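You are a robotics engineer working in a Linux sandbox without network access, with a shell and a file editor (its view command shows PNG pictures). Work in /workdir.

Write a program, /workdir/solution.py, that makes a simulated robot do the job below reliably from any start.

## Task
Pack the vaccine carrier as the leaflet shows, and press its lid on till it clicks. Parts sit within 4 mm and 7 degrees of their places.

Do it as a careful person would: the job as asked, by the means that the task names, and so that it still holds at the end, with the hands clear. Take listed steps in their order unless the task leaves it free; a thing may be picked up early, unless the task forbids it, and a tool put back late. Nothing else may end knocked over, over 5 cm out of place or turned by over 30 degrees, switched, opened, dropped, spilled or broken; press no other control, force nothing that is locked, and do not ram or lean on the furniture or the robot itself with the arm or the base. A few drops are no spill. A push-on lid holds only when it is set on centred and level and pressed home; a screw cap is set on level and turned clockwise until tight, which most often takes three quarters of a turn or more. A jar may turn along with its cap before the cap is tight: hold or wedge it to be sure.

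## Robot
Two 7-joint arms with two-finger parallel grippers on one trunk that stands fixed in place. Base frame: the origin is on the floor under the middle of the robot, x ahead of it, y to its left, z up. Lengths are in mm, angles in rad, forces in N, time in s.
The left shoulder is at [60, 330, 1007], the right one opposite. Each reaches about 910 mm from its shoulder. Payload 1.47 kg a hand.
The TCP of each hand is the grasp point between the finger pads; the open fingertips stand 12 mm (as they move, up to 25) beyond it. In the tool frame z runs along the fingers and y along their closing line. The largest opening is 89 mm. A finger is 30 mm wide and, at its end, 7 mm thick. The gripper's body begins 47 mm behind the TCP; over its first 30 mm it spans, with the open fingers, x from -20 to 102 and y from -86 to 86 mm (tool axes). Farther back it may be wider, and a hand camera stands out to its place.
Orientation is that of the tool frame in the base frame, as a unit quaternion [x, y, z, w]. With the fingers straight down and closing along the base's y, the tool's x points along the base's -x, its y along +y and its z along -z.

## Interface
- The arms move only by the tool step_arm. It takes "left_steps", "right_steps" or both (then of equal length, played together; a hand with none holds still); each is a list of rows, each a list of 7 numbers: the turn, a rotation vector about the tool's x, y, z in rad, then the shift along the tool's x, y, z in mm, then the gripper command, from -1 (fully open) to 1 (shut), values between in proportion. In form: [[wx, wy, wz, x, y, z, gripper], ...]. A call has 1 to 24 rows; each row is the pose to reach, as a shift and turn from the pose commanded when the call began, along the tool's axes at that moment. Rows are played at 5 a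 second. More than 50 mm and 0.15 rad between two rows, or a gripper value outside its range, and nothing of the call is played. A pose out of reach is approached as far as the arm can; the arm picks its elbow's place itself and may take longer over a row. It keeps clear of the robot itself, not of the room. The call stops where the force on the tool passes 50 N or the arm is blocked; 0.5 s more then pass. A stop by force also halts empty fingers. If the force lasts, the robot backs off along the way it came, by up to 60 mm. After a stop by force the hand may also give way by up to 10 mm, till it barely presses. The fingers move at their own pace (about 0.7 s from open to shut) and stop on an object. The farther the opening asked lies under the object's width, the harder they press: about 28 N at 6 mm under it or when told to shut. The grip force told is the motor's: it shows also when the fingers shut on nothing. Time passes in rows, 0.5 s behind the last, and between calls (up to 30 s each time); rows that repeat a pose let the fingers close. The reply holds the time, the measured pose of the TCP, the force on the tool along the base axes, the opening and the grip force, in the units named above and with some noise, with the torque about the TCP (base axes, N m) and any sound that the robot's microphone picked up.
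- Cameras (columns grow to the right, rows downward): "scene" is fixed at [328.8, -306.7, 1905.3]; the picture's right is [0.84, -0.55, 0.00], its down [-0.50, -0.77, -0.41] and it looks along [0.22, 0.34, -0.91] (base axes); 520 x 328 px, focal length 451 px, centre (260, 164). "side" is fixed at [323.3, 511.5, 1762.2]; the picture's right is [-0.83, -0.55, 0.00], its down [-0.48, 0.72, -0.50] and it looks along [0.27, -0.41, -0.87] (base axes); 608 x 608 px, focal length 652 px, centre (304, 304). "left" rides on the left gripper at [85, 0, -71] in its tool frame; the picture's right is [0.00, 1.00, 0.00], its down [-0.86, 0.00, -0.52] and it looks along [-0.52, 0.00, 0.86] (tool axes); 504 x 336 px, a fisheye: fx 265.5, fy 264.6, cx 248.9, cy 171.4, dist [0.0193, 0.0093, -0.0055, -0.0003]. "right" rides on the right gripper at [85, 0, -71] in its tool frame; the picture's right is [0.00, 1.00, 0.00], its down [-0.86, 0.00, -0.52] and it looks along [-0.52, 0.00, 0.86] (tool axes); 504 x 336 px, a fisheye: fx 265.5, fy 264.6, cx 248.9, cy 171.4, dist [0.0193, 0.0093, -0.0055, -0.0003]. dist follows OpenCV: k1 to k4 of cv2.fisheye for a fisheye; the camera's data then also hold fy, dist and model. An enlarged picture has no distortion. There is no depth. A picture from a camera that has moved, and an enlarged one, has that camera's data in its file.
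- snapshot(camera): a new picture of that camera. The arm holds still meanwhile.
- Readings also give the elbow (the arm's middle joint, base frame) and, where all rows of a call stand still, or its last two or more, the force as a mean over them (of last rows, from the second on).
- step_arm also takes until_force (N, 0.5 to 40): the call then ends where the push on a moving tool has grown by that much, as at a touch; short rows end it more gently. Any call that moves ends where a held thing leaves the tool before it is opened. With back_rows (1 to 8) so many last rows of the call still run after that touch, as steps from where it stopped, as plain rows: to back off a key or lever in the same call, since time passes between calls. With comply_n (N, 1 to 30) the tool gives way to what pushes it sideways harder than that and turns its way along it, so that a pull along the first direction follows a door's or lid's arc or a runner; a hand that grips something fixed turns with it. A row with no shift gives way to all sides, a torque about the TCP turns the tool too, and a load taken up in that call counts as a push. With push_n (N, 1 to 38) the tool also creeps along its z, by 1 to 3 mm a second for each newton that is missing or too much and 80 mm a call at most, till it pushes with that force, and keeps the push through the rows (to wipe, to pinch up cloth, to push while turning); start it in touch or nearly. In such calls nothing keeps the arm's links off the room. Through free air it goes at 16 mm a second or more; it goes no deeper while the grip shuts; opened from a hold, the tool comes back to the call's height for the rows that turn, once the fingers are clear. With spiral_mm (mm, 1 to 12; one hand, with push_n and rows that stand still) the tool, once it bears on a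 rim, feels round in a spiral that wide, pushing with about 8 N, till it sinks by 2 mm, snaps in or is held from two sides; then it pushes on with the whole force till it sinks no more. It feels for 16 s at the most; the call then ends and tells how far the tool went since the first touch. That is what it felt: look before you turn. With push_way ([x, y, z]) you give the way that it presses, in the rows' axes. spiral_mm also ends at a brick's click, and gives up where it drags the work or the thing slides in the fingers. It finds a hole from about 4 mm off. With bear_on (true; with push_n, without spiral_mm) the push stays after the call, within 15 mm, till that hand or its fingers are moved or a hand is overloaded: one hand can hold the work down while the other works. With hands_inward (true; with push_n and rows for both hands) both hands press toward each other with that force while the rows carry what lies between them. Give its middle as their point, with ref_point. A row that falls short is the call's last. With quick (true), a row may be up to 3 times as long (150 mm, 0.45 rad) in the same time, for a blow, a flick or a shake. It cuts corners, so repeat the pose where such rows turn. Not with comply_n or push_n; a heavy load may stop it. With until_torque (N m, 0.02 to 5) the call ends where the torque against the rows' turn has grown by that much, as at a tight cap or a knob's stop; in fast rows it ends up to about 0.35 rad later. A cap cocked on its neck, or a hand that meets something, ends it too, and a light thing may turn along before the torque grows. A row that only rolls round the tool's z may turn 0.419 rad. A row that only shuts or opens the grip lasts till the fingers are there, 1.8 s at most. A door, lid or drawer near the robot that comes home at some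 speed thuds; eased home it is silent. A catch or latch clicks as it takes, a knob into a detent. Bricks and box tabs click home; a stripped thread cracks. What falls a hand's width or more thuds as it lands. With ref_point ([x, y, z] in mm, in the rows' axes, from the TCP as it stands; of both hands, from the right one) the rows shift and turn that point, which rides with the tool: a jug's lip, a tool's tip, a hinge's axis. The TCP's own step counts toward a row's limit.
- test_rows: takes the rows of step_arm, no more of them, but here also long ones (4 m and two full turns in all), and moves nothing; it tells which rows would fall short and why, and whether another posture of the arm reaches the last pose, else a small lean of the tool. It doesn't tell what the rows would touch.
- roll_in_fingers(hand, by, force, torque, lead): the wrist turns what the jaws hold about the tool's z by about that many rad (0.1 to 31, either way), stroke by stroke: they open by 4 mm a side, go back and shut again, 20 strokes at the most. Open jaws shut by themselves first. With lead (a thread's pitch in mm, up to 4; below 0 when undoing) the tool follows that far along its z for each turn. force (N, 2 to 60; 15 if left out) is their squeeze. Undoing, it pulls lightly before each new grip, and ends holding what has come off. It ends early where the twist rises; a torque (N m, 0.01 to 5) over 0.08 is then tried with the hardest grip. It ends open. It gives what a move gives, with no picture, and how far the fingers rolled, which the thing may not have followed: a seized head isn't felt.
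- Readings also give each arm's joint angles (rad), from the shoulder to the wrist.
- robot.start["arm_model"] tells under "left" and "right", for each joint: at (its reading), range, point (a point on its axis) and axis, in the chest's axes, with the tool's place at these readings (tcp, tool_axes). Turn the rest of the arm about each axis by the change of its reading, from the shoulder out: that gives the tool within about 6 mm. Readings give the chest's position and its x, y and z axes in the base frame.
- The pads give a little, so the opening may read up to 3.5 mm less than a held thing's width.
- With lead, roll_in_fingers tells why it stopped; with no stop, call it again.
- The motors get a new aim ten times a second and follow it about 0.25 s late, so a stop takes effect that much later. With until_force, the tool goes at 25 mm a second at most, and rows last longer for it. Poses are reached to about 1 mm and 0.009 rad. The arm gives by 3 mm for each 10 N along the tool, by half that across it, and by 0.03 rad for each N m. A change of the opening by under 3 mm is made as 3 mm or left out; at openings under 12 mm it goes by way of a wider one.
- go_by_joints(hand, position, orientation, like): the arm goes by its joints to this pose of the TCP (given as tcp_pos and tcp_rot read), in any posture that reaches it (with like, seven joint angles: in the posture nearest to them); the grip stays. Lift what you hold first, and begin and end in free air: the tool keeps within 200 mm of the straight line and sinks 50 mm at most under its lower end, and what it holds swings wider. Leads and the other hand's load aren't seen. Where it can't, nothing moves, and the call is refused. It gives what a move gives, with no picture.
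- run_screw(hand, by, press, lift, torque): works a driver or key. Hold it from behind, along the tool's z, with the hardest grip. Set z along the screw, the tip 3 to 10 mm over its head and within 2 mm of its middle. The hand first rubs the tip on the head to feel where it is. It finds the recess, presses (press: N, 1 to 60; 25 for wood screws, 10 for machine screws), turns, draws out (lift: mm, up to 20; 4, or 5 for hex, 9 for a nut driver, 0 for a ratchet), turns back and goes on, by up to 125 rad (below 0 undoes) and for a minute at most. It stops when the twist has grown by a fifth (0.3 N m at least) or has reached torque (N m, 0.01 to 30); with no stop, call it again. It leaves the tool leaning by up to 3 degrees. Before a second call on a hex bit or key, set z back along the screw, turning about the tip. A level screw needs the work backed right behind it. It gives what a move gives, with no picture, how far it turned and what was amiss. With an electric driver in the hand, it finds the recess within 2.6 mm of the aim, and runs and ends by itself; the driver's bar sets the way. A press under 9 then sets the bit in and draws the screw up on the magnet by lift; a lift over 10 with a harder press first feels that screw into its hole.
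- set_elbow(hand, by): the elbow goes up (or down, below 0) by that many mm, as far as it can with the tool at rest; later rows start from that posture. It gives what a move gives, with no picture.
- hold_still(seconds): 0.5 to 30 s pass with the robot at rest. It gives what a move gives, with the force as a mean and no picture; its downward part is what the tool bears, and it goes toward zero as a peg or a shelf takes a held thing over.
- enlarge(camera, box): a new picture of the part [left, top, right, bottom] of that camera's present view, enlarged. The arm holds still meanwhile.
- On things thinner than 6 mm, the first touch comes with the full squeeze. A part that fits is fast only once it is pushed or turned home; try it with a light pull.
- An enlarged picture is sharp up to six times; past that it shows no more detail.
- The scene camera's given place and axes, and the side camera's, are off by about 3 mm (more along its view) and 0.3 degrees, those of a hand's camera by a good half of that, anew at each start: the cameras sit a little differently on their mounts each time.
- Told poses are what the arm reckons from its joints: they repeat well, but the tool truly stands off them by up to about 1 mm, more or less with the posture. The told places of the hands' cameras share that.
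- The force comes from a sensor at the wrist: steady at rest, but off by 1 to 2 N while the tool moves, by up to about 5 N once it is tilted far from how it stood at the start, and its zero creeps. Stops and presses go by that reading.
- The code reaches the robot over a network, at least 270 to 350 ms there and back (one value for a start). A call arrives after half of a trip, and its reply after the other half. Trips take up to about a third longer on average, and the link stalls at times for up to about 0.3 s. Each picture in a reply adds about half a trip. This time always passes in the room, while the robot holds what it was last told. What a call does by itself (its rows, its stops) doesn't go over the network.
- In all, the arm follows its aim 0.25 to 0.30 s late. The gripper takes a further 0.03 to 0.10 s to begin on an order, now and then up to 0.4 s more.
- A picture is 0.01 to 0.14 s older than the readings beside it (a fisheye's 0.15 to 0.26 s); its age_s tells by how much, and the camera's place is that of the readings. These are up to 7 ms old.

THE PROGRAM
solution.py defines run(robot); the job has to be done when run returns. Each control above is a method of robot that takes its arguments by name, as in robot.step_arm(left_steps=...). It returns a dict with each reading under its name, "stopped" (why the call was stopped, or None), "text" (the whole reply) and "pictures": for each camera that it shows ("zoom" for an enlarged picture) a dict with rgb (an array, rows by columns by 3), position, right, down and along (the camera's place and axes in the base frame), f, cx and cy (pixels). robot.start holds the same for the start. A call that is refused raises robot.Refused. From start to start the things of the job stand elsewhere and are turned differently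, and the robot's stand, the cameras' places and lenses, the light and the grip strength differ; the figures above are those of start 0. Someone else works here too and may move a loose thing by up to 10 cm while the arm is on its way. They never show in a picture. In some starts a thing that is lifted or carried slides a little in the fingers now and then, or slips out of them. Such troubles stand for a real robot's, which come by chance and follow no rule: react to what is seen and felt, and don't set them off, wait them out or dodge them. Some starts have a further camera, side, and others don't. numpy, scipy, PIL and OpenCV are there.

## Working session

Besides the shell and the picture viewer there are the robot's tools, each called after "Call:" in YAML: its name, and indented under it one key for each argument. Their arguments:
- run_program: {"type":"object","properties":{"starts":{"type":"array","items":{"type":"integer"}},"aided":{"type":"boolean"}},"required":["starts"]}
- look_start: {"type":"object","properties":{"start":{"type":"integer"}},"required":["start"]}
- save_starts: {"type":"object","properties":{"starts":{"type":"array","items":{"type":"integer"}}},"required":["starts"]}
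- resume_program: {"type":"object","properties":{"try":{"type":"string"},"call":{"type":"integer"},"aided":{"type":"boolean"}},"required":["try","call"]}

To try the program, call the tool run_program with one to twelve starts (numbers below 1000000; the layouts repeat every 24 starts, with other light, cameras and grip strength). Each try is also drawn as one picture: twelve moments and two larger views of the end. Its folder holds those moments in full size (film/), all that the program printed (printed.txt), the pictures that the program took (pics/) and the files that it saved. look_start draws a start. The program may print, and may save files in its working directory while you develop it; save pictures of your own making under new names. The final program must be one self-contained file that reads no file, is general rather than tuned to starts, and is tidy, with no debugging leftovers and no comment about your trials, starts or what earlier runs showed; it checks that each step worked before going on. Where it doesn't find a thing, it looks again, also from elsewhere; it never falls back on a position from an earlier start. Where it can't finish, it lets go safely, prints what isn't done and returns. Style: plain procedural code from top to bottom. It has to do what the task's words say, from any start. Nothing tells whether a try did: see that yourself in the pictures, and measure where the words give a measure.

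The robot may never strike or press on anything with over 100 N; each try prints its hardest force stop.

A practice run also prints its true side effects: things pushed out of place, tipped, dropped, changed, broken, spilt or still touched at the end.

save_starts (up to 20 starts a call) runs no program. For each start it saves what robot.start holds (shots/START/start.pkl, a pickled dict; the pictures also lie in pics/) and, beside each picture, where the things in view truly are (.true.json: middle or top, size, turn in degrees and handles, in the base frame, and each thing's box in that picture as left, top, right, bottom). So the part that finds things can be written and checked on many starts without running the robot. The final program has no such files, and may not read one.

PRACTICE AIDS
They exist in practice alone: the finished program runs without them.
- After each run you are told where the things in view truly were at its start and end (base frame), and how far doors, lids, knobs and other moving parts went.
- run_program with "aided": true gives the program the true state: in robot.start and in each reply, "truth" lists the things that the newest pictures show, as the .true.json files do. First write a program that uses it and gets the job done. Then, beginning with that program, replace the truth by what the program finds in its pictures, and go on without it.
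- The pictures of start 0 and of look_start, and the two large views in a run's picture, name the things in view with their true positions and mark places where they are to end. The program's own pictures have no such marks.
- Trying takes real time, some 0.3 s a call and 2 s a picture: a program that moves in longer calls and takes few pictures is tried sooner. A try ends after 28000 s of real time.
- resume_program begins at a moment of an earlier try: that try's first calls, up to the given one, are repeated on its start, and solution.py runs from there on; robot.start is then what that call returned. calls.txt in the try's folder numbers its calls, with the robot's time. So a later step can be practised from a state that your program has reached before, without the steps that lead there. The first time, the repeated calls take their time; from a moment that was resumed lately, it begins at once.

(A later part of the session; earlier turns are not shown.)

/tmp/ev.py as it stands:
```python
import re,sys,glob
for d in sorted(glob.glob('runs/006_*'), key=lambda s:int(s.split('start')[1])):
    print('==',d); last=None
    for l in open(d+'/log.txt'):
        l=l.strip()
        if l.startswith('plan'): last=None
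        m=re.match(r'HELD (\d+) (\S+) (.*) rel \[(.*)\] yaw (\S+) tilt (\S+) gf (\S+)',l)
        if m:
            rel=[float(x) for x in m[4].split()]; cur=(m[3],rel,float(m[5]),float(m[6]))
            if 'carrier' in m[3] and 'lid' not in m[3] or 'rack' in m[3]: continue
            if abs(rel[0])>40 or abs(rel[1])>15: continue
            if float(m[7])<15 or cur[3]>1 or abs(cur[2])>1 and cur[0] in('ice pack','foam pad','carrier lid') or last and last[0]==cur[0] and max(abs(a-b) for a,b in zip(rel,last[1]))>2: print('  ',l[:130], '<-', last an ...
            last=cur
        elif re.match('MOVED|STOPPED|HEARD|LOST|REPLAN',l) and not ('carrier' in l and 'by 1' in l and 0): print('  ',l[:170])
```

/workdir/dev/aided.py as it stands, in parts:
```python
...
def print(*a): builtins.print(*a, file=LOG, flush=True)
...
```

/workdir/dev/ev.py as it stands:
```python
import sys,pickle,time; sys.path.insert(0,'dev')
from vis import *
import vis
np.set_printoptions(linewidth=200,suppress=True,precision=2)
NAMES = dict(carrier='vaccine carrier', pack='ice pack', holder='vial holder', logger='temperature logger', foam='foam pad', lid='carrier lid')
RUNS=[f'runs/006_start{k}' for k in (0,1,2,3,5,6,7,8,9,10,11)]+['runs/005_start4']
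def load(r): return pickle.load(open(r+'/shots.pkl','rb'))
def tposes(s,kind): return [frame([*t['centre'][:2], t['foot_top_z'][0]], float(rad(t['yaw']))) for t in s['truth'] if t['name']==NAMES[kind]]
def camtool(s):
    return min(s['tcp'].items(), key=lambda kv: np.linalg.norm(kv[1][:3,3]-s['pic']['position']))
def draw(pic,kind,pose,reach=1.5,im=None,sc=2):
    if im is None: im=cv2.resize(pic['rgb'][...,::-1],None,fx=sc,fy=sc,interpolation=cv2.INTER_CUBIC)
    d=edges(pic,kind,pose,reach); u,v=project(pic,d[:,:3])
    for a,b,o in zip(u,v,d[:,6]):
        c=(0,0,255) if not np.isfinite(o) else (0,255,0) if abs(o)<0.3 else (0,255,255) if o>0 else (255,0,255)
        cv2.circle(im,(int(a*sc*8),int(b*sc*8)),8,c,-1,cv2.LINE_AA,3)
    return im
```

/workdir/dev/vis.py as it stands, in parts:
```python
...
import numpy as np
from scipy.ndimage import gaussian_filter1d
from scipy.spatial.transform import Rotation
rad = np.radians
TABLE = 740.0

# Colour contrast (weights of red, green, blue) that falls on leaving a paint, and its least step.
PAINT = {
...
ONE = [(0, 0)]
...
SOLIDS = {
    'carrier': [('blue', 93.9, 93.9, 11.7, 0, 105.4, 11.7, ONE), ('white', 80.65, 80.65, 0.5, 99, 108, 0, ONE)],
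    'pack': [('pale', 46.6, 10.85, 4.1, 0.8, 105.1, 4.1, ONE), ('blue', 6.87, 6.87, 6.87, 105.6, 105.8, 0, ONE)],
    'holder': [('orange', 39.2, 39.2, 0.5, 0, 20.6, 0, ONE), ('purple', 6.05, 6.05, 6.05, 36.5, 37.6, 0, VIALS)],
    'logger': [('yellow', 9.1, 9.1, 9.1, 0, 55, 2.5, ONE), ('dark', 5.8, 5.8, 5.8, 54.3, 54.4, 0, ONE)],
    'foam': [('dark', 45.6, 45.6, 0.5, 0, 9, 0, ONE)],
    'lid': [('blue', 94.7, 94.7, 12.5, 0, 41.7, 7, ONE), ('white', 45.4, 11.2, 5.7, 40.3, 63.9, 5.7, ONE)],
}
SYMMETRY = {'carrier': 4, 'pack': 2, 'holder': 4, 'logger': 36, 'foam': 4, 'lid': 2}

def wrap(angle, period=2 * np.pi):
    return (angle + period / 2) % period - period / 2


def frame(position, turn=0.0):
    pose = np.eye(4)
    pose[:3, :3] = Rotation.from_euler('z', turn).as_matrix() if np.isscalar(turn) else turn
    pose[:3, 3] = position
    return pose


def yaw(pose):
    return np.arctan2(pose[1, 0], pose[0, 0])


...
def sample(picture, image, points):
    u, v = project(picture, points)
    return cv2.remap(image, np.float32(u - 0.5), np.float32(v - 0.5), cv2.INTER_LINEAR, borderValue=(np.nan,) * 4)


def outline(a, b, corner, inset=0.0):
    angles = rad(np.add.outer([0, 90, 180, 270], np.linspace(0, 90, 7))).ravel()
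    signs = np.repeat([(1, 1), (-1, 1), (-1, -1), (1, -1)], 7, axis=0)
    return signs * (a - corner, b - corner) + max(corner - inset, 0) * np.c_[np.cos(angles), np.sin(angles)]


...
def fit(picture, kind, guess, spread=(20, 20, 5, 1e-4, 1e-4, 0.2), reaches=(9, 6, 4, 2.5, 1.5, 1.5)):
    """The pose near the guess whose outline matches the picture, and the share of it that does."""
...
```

View /workdir/pics/t.png

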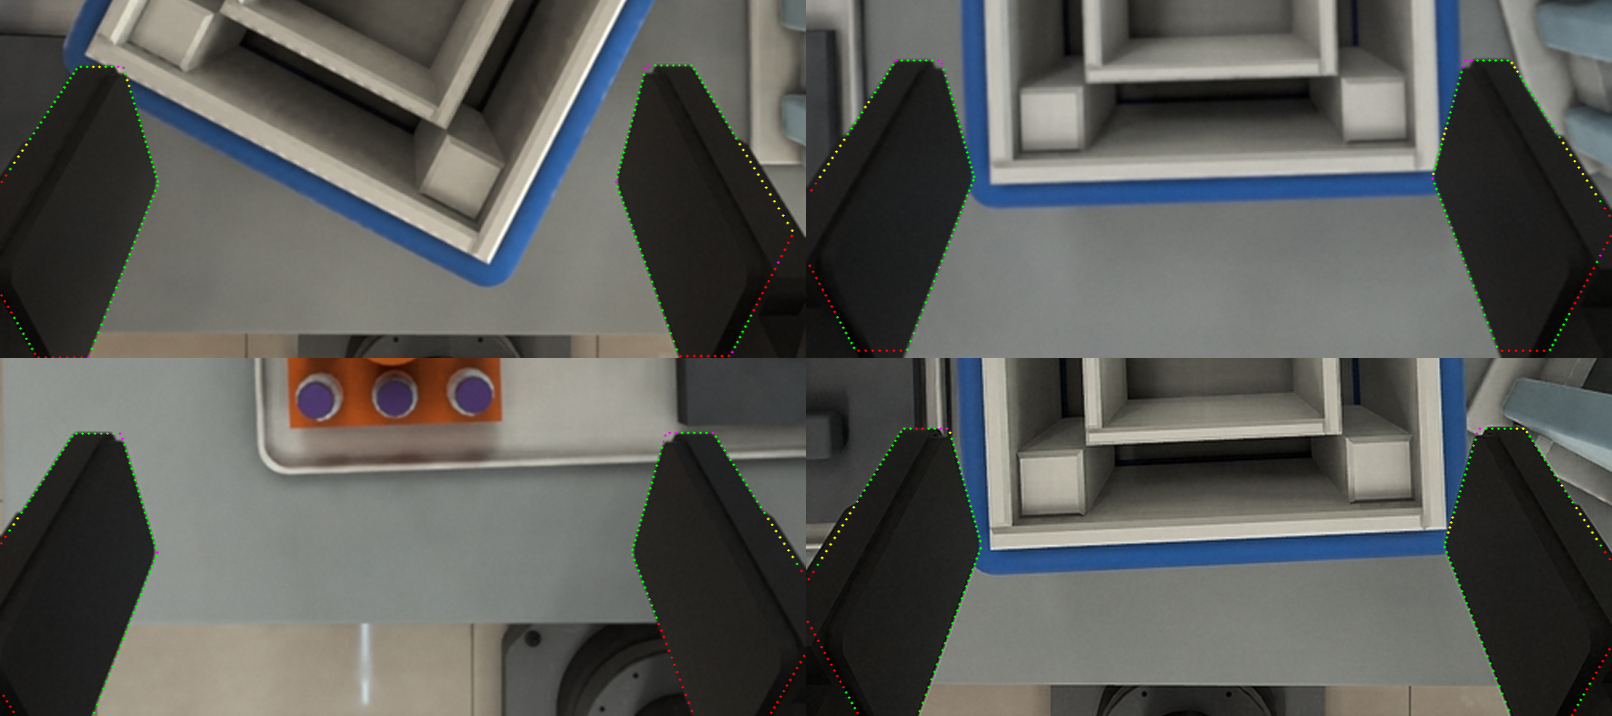

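```bash
cd /workdir && python - <<'E'
s=open('dev/vis.py').read()
s=s.replace("""5.7, ONE)],
}""","""5.7, ONE)],
    'fingers': [('dark', 14.7, 3.85, 0, -24, 10.8, 0, [(0, 48.25), (0, -48.25)])],
}""")
s=s.replace("from scipy.ndimage import gaussian_filter1d","from scipy.ndimage import gaussian_filter1d, maximum_filter")
s+='''

def ramp(value, zero, one):
    return np.clip((value - zero) / (one - zero), 0, 1)


def paints(picture):
    """How much each pixel looks like each paint, with the grey surroundings as the reference."""
    image = np.float32(picture['rgb'])
    grey = (np.ptp(image, axis=2) < 0.15 * image.max(axis=2)) & (image.min(axis=2) > 50)
    if grey.sum() > 500:
        image *= 100 / np.median(image[grey], axis=0)
    r, g, b = np.moveaxis(image, 2, 0)
    blue = ramp((b - r) / (b + r + 10), 0.18, 0.34) * ramp(b - g, 5, 15)
    orange = ramp((r - g) / (r + g + 10), 0.15, 0.28)
    return {
        'blue': blue,
        'white': 1 - blue,
        'pale': ramp(g - r, 2, 13) * ramp(b - g, -12, -2) * (1 - blue),
        'orange': orange,
        'purple': ramp(b - g, 4, 16) * ramp(r - g, -4, 4),
        'yellow': ramp((g - b) / (g + b + 10), 0.18, 0.35) * ramp(r - g, -5, 5) * (1 - orange),
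        'dark': ramp(image.max(axis=2), 88, 62),
    }


def stencil(solid, turn, grow, size):
    _, a, b, corner, *_, centres = solid
    mask = np.zeros((2 * size + 1, 2 * size + 1), np.uint8)
    for centre in centres:
        points = (outline(a + grow, b + grow, corner + grow) + centre) @ frame(0, turn)[:2, :2].T
        cv2.fillPoly(mask, [np.int32(np.round((points / CELL + size) * 16))], 1, shift=4)
    return np.float32(mask)


def search(picture, kind, floor):
    """Rough poses of the upright things of this kind that stand at that height, the likeliest first."""
    solids, colours = SOLIDS[kind], paints(picture)
    x, y = np.meshgrid(np.arange(380, 930, CELL), picture['position'][1] + np.arange(-620, 620, CELL))
    tops = [np.nan_to_num(sample(picture, colours[s[0]], np.dstack([x, y, np.full_like(x, floor + s[5])]))) for s in solids]
    size = int(1.42 * solids[0][1] / CELL) + 4
    turns = np.arange(0, 2 * np.pi / SYMMETRY[kind] - 1e-6, rad(10 if kind == 'logger' else 6))
    scores = np.ones((len(turns), *x.shape), np.float32)
    for score, turn in zip(scores, turns):
        faces = [stencil(s, turn, -1.5, size) for s in solids]
        for n, (solid, top) in enumerate(zip(solids, tops)):
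            inside = faces[n] * (1 - sum(faces[n + 1:], 0))
            around = stencil(solid, turn, 7, size) - stencil(solid, turn, 1, size)
            contrast = cv2.filter2D(top, -1, inside / inside.sum() - around / around.sum(), borderType=cv2.BORDER_CONSTANT)
            score *= np.clip(contrast, 0, 1) ** (1 / len(solids))
    best = scores.max(axis=0) * (x > 460) * (x < 860)
    peaks = np.argwhere((best == maximum_filter(best, 15)) & (best > 0.15))
    peaks = sorted(map(tuple, peaks), key=lambda p: -best[p])[:8]
    global LAST; LAST = [best[p] for p in peaks]
    return [frame([x[p], y[p], floor], float(turns[scores[:, p[0], p[1]].argmax()])) for p in peaks]
'''
s=s.replace("TABLE = 740.0\n","TABLE = 740.0\nCELL = 2.0\n")
open('dev/vis.py','w').write(s)
E
cat > dev/t2.py <<'E'
from ev import *
import json
for kind in NAMES:
    print(kind)
    for k in range(12):
        st=pickle.load(open(f'shots/{k}/start.pkl','rb')); pic=st['pictures']['scene']
        tr=tposes(dict(truth=json.load(open(f'shots/{k}/pics/000_scene.true.json'))['things']),kind)
        t=time.time(); c=search(pic,kind,743); out=[]
        for P,sc in zip(c,vis.LAST):
            Q,q=fit(pic,kind,P); T=min(tr,key=lambda T:np.linalg.norm(T[:2,3]-Q[:2,3])) if tr else np.eye(4); d=np.linalg.norm(T[:2,3]-Q[:2,3])
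            out.append(f"{'+' if d<12 else '-'}{sc:.2f}/{q:.2f}"+(f"({np.degrees(wrap(yaw(Q)-yaw(T),2*np.pi/SYMMETRY[kind])):.0f})" if d<12 else ''))
        print(' ',k,*out[:6],'t%.1f'%(time.time()-t))
E
python dev/t2.py
```

```text
carrier
  0 +0.54/0.79(0) -0.36/0.38 -0.30/0.16 -0.30/0.42 -0.26/0.16 -0.24/0.15 t0.4
  1 +0.64/0.90(0) +0.30/0.54(-0) -0.27/0.00 -0.25/0.20 -0.24/0.11 -0.24/0.14 t0.4
  2 +0.59/0.64(-0) -0.26/0.36 +0.25/0.34(-0) -0.23/0.12 -0.22/0.17 -0.22/0.14 t0.4
  3 +0.66/0.55(-0) -0.30/0.32 -0.28/0.17 -0.25/0.08 -0.24/0.13 -0.23/0.16 t0.5
  4 +0.62/0.60(0) -0.30/0.33 -0.27/0.00 -0.25/0.13 -0.25/0.12 +0.23/0.60(0) t0.4
  5 +0.85/0.91(0) -0.26/0.18 -0.25/0.16 -0.25/0.16 -0.24/0.21 -0.23/0.17 t0.4
  6 +0.75/0.87(-0) +0.33/0.56(-0) +0.29/0.87(-0) -0.28/0.06 -0.25/0.23 -0.24/0.26 t0.5
  7 +0.70/0.90(0) +0.33/0.54(0) -0.24/0.17 -0.23/0.12 -0.23/0.20 -0.21/0.14 t0.4
  8 +0.77/0.91(-0) -0.34/0.56 -0.28/0.07 -0.28/0.25 -0.27/0.24 -0.26/0.29 t0.5
  9 +0.69/0.90(-0) -0.33/0.55 -0.25/0.09 -0.24/0.23 -0.24/0.14 -0.21/0.20 t0.5
  10 +0.54/0.58(0) -0.30/0.31 -0.27/0.13 -0.27/0.32 -0.25/0.12 -0.24/0.17 t0.4
  11 +0.79/0.91(-0) +0.36/0.53(0) +0.29/0.91(-0) -0.25/0.13 -0.23/0.13 -0.23/0.00 t0.4
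pack
  0 +0.66/0.75(0) +0.65/0.97(0) +0.60/0.71(0) +0.55/0.74(0) -0.28/0.24 -0.27/0.24 t0.6
  1 +0.60/0.93(-1) +0.59/0.92(0) +0.57/0.70(1) +0.54/0.77(-2) -0.26/0.38 -0.25/0.36 t0.6
  2 +0.64/0.97(1) +0.63/0.98(-0) +0.62/0.71(0) +0.57/0.78(-0) -0.26/0.17 -0.26/0.12 t0.6
  3 +0.46/0.97(-0) +0.45/1.00(0) +0.42/0.76(0) +0.41/0.85(0) -0.32/0.46 -0.32/0.36 t0.6
  4 +0.61/0.71(-1) +0.57/0.91(1) +0.52/0.74(0) +0.48/0.67(-1) -0.28/0.31 -0.25/0.42 t0.6
  5 +0.78/0.97(1) +0.69/0.97(-1) +0.64/1.00(-0) +0.62/1.00(-1) -0.26/0.32 -0.25/0.37 t0.6
  6 +0.73/0.91(-0) +0.71/0.97(-1) +0.69/0.85(-3) +0.69/0.75(-0) -0.29/0.52 -0.28/0.28 t0.6
  7 +0.65/0.78(-1) +0.64/0.90(-0) +0.63/0.95(-1) +0.59/0.88(-2) -0.30/0.33 -0.29/0.33 t0.6
  8 +0.72/0.97(0) +0.70/0.85(0) +0.69/0.73(1) +0.63/0.74(1) -0.31/0.33 -0.29/0.34 t0.6
  9 +0.61/0.74(-1) +0.58/0.94(0) +0.53/0.76(0) +0.50/0.76(-1) -0.29/0.44 -0.28/0.32 t0.7
  10 +0.64/0.96(1) +0.62/0.93(0) +0.62/0.74(0) +0.60/0.78(0) -0.32/0.00 -0.29/0.35 t0.6
  11 +0.58/0.72(-0) +0.53/0.95(0) +0.48/0.74(0) +0.42/0.72(-1) -0.27/0.32 -0.26/0.53 t0.7
holder
  0 t0.4
  1 +0.65/0.82(-0) -0.36/0.38 -0.35/0.37 -0.29/0.39 -0.27/0.37 t0.4
  2 +0.49/0.73(-0) -0.33/0.32 -0.31/0.37 -0.17/0.23 t0.4
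  3 +0.68/0.83(-2) -0.33/0.44 -0.32/0.39 -0.31/0.45 -0.29/0.41 t0.4
  4 +0.60/0.80(-0) -0.35/0.40 -0.34/0.37 -0.28/0.40 -0.25/0.37 t0.5
  5 +0.78/0.87(-0) -0.38/0.49 -0.36/0.40 -0.35/0.45 -0.35/0.39 t0.5
  6 +0.71/0.90(1) -0.39/0.40 -0.37/0.47 -0.30/0.42 -0.29/0.38 t0.5
  7 +0.77/0.87(0) -0.37/0.42 -0.37/0.52 -0.35/0.43 -0.33/0.44 -0.16/0.29 t0.4
  8 +0.70/0.83(-0) -0.36/0.41 -0.35/0.43 -0.31/0.40 -0.31/0.41 -0.16/0.32 t0.5
  9 +0.75/0.81(0) -0.39/0.45 -0.36/0.49 -0.33/0.41 -0.32/0.36 t0.5
  10 t0.4
  11 +0.77/0.87(-0) -0.37/0.41 -0.36/0.46 -0.36/0.44 -0.34/0.41 t0.5
logger
  0 -0.18/0.00 -0.17/0.00 -0.17/0.00 t0.1
  1 +0.42/0.73(-1) -0.18/0.00 t0.1
  2 +0.42/0.62(-2) -0.16/0.00 t0.1
  3 +0.48/0.92(4) t0.1
  4 +0.45/1.00(-3) t0.1
  5 +0.65/0.64(-2) t0.1
  6 +0.37/0.58(4) t0.1
  7 +0.52/0.64(3) t0.1
  8 +0.54/0.62(-3) -0.17/0.00 t0.1
  9 +0.50/0.69(-5) -0.15/0.00 t0.1
  10 -0.16/0.00 t0.1
  11 +0.58/0.79(2) t0.1
foam
  0 +0.77/0.97(1) -0.53/0.54 -0.44/0.57 -0.38/0.00 -0.35/0.57 -0.28/0.14 t0.2
  1 +0.71/0.85(-0) -0.48/0.60 -0.45/0.41 -0.42/0.43 -0.40/0.48 -0.39/0.35 t0.2
  2 +0.86/1.00(0) -0.47/0.48 -0.43/0.44 -0.39/0.44 -0.38/0.36 -0.36/0.40 t0.3
  3 +0.81/1.00(-0) -0.44/0.68 -0.40/0.57 -0.35/0.51 -0.29/0.17 -0.29/0.46 t0.3
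  4 +0.59/0.60(1) -0.45/0.27 -0.39/0.49 -0.38/0.26 -0.36/0.46 -0.35/0.54 t0.3
  5 +0.77/0.93(0) -0.50/0.38 -0.42/0.37 -0.40/0.40 -0.34/0.47 -0.34/0.36 t0.2
  6 +0.73/0.83(-0) -0.49/0.54 -0.39/0.00 -0.39/0.47 -0.39/0.67 -0.38/0.64 t0.2
  7 +0.71/0.91(-0) -0.48/0.49 -0.45/0.44 -0.43/0.47 -0.42/0.49 -0.42/0.37 t0.2
  8 +0.90/1.00(0) -0.46/0.56 -0.42/0.50 -0.38/0.37 -0.38/0.50 -0.35/0.50 t0.2
  9 +0.85/0.92(0) -0.44/0.64 -0.40/0.00 -0.40/0.61 -0.33/0.44 -0.32/0.19 t0.2
  10 -0.45/0.31 -0.38/0.59 -0.38/0.41 -0.38/0.52 -0.37/0.48 -0.37/0.62 t0.2
  11 +0.79/0.93(-0) -0.52/0.69 -0.52/0.45 -0.43/0.62 -0.39/0.32 -0.39/0.48 t0.2
lid
  0 -0.36/0.24 -0.31/0.27 -0.23/0.21 -0.23/0.12 -0.21/0.11 -0.21/0.25 t0.6
  1 +0.74/0.65(-0) -0.32/0.19 -0.32/0.21 -0.29/0.18 -0.25/0.15 -0.25/0.17 t0.6
  2 +0.63/0.77(0) -0.39/0.24 -0.26/0.26 -0.25/0.20 -0.23/0.10 -0.21/0.16 t0.7
  3 +0.83/0.98(-0) -0.34/0.26 -0.27/0.20 -0.26/0.28 -0.20/0.12 -0.20/0.12 t0.7
  4 +0.69/0.70(0) -0.32/0.18 -0.27/0.19 -0.25/0.24 -0.24/0.18 -0.21/0.11 t0.6
  5 +0.86/0.85(-0) -0.34/0.23 -0.28/0.22 -0.26/0.33 -0.22/0.23 -0.19/0.12 t0.7
  6 +0.90/0.65(-0) -0.34/0.17 -0.30/0.17 -0.29/0.18 -0.27/0.15 -0.20/0.11 t0.7
  7 +0.83/0.82(-0) -0.34/0.25 -0.30/0.17 -0.30/0.17 -0.27/0.19 -0.19/0.08 t0.7
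  8 +0.90/0.74(-0) -0.34/0.18 -0.30/0.17 -0.27/0.27 -0.26/0.21 -0.21/0.17 t0.7
  9 +0.80/0.63(0) -0.28/0.18 -0.26/0.20 -0.23/0.16 -0.22/0.18 -0.21/0.10 t0.7
  10 -0.24/0.19 -0.24/0.12 -0.20/0.11 -0.20/0.09 -0.18/0.15 -0.17/0.08 t0.7
  11 +0.76/0.64(-0) -0.33/0.19 -0.30/0.14 -0.28/0.16 -0.25/0.22 -0.24/0.15 t0.6
```

```bash
cd /workdir
cat > dev/t3.py <<'E'
from ev import *
import json
sh=load(RUNS[1])
for n in ('carrier0','rack0','pack0_a','pack0_cz'):
    p=sh[n]['pic']; h,T=camtool(sh[n]); print(n,p['rgb'].shape,p['f'],p['cx'],p['cy'],np.array(p['along'])@T[:3,:3])
def rect(c,a,b,t): return (np.array([[a,b],[-a,b],[-a,-b],[a,-b]])@frame(0,float(t))[:2,:2].T+c[:2])
def gap(A,B):
    g=-1e9
    for P,Q in ((A,B),(B,A)):
        for i in range(4):
            e=P[(i+1)%4]-P[i]; n=np.array([e[1],-e[0]])/np.linalg.norm(e); g=max(g,((Q-P[i])@n).min())
    return g
for k in range(12):
    tr=json.load(open(f'shots/{k}/pics/000_scene.true.json'))['things']
    g=lambda n:[t for t in tr if t['name']==n]
    c=g('vaccine carrier')[0]; t=g('white kit tray')[0]; ps=sorted(g('ice pack'),key=lambda t:t['centre'][0])
    tray=rect(np.array(t['centre']),135,165,rad(t['yaw'])); rack=rect(np.mean([p['centre'] for p in ps],0),60,110,rad(ps[0]['yaw']))
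    out=[]
    for s in (0,.5,1):
        C=rect(np.array([c['centre'][0]*(1-s)+590*s,c['centre'][1]]),95,95,rad(c['yaw']*(1-s)-90*s)); out+=[round(gap(C,tray)),round(gap(C,rack))]
    print(k,c['centre'][:2],c['yaw'],'gaps tray/rack',out,'near pack',ps[0]['centre'][:2],'far',ps[-1]['centre'][:2],ps[0]['yaw'],'lid',g('carrier lid')[0]['centre'][:2],g('carrier lid')[0]['yaw'])
E
python dev/t3.py; grep -h -A3 -E "^plan lid" runs/006_start*/log.txt | grep plan; for d in runs/006_start{0,1,2,5,6,8}; do grep -B4 -A1 "^ pressed" $d/log.txt | grep -E "entered|bottom|pressed| down" | cut -c1-110; done
```

```text
carrier0 (504, 504, 3) 390.7 249.4 254.9 [-0.52  0.    0.86]
rack0 (504, 504, 3) 312.4 249.5 275.0 [-0.52 -0.    0.86]
pack0_a (504, 504, 3) 423.3 249.2 209.8 [-0.52  0.    0.86]
pack0_cz (504, 504, 3) 245.2 249.6 258.1 [-0.52 -0.    0.86]
0 [674.0, 57.0] -117.0 gaps tray/rack [26, 56, 42, 69, 57, 89] near pack [594.0, -188.0] far [762.0, -186.0] -89.0 lid [758.0, 342.0] -92.0
1 [692.0, -8.0] -88.0 gaps tray/rack [90, 28, 87, 38, 85, 51] near pack [614.0, -239.0] far [775.0, -192.0] -74.0 lid [768.0, 315.0] -88.0
plan lid slack 23.7 lean 0 headings [-92. -93.]
plan lid slack 14.6 lean 5 headings [-88. -90.]
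plan lid slack 17.6 lean 0 headings [-88. -90.]
plan lid slack 21.7 lean 0 headings [-86. -90.]
plan lid slack 12.9 lean 20 headings [-88. -90.]
plan lid slack 33.7 lean 0 headings [-80. -90.]
plan lid slack 19.9 lean 0 headings [-91. -90.]
plan lid slack 26.6 lean 0 headings [-90. -90.]
plan lid slack 3.5 lean 0 headings [-95. -90.]
 pressed t=352.0 p=[544.3, 18.0, 907.5] F=[-8.9, 5.8, 34.7] M=[0.16, 0.54, 0.04] w=22.0 gf=27.7 q=[0.3, 0.4, 0
 pressed t=364.1 p=[592.2, -8.6, 908.9] F=[-11.9, 9.7, 35.4] M=[0.32, 0.55, -0.08] w=22.0 gf=27.7 q=[0.2, 0.6,
 pressed t=355.6 p=[593.5, -15.1, 910.9] F=[-9.8, 7.1, 35.7] M=[0.07, 0.59, 0.01] w=22.1 gf=27.9 q=[-0.1, 0.6,
 pressed t=361.9 p=[592.8, 26.5, 906.9] F=[-13.4, 9.1, 36.2] M=[0.23, 0.61, 0.05] w=21.9 gf=28.0 q=[0.2, 0.6, 
 pressed t=365.6 p=[594.5, 79.5, 907.5] F=[-12.6, 6.1, 35.8] M=[0.25, 0.54, 0.01] w=22.1 gf=27.8 q=[0.3, 0.4, 
 pressed t=371.1 p=[594.0, 83.2, 906.8] F=[-14.1, 6.7, 35.1] M=[0.24, 0.52, 0.04] w=22.0 gf=27.8 q=[0.4, 0.4, Traceback (most recent call last):
  File "/workdir/dev/t3.py", line 16, in <module>
    c=g('vaccine carrier')[0]; t=g('white kit tray')[0]; ps=sorted(g('ice pack'),key=lambda t:t['centre'][0])
                                 ~~~~~~~~~~~~~~~~~~~^^^
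IndexError: list index out of range
```

```bash
cd /workdir && sed -i "s/c=g('vaccine carrier')\[0\]; t=g('white kit tray')\[0\];/c=g('vaccine carrier')[0]; l=g('carrier lid')[0]; t=dict(yaw=l['yaw'],centre=(frame(l['centre'],float(rad(l['yaw'])))@[0,-60,0,1])[:3]);/" dev/t3.py && python dev/t3.py | tail -12; for d in runs/006_start{0,1,2,5,6,8}; do grep -A14 "^plan lid" $d/log.txt | grep -E "entered|bottom|want" | cut -c1-150; grep -B6 "^ pressed" $d/log.txt | grep -E "bottom|HEARD"; done
```

```text
0 [674.0, 57.0] -117.0 gaps tray/rack [27, 56, 42, 69, 57, 89] near pack [594.0, -188.0] far [762.0, -186.0] -89.0 lid [758.0, 342.0] -92.0
1 [692.0, -8.0] -88.0 gaps tray/rack [90, 28, 87, 38, 85, 51] near pack [614.0, -239.0] far [775.0, -192.0] -74.0 lid [768.0, 315.0] -88.0
2 [672.0, -22.0] -87.0 gaps tray/rack [41, 33, 40, 36, 38, 37] near pack [610.0, -219.0] far [759.0, -295.0] -117.0 lid [773.0, 254.0] -88.0
3 [703.0, -156.0] -91.0 gaps tray/rack [35, 17, 30, 22, 30, 28] near pack [596.0, -349.0] far [763.0, -332.0] -84.0 lid [748.0, 123.0] -85.0
4 [724.0, 88.0] -94.0 gaps tray/rack [24, 53, 23, 58, 25, 63] near pack [611.0, -132.0] far [779.0, -128.0] -88.0 lid [764.0, 355.0] -87.0
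5 [661.0, 27.0] -96.0 gaps tray/rack [25, 33, 26, 47, 30, 61] near pack [595.0, -224.0] far [755.0, -172.0] -72.0 lid [748.0, 324.0] -80.0
6 [716.0, 80.0] -81.0 gaps tray/rack [28, 93, 35, 104, 43, 103] near pack [601.0, -185.0] far [768.0, -172.0] -85.0 lid [757.0, 352.0] -91.0
7 [661.0, -120.0] -99.0 gaps tray/rack [23, 89, 29, 98, 36, 109] near pack [601.0, -395.0] far [768.0, -375.0] -83.0 lid [752.0, 150.0] -89.0
8 [726.0, 85.0] -98.0 gaps tray/rack [18, 45, 24, 39, 30, 35] near pack [618.0, -108.0] far [785.0, -125.0] -96.0 lid [755.0, 345.0] -90.0
9 [686.0, -64.0] -92.0 gaps tray/rack [70, 41, 72, 38, 75, 37] near pack [600.0, -257.0] far [768.0, -266.0] -93.0 lid [772.0, 234.0] -95.0
10 [715.0, 91.0] -90.0 gaps tray/rack [24, 67, 22, 67, 21, 67] near pack [616.0, -137.0] far [766.0, -212.0] -117.0 lid [764.0, 350.0] -88.0
11 [657.0, -33.0] -102.0 gaps tray/rack [37, 54, 42, 46, 52, 44] near pack [603.0, -236.0] far [767.0, -274.0] -103.0 lid [757.0, 264.0] -86.0
   want [542.  21. 870.]
      HEARD 207 snap
   want [591. -10. 870.]
   bottom [592.  -10.1 841.2]
      HEARD 215 snap
   want [591. -22. 870.]
      HEARD 207 snap
   want [591.  28. 870.]
      HEARD 216 snap
   want [592.  81. 870.]
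      HEARD 215 snap
   want [592.  84. 870.]
 entered t=365.9 p=[592.1, 84.3, 918.5] F=[0.2, -0.2, -1.5] M=[0.05, 0.02, 0.01] w=22.0 gf=27.8 q=[0.4, 0.4, 0.1, 1.6, -0.0, 1.1, -1.1] stop=
      HEARD 216 snap
```

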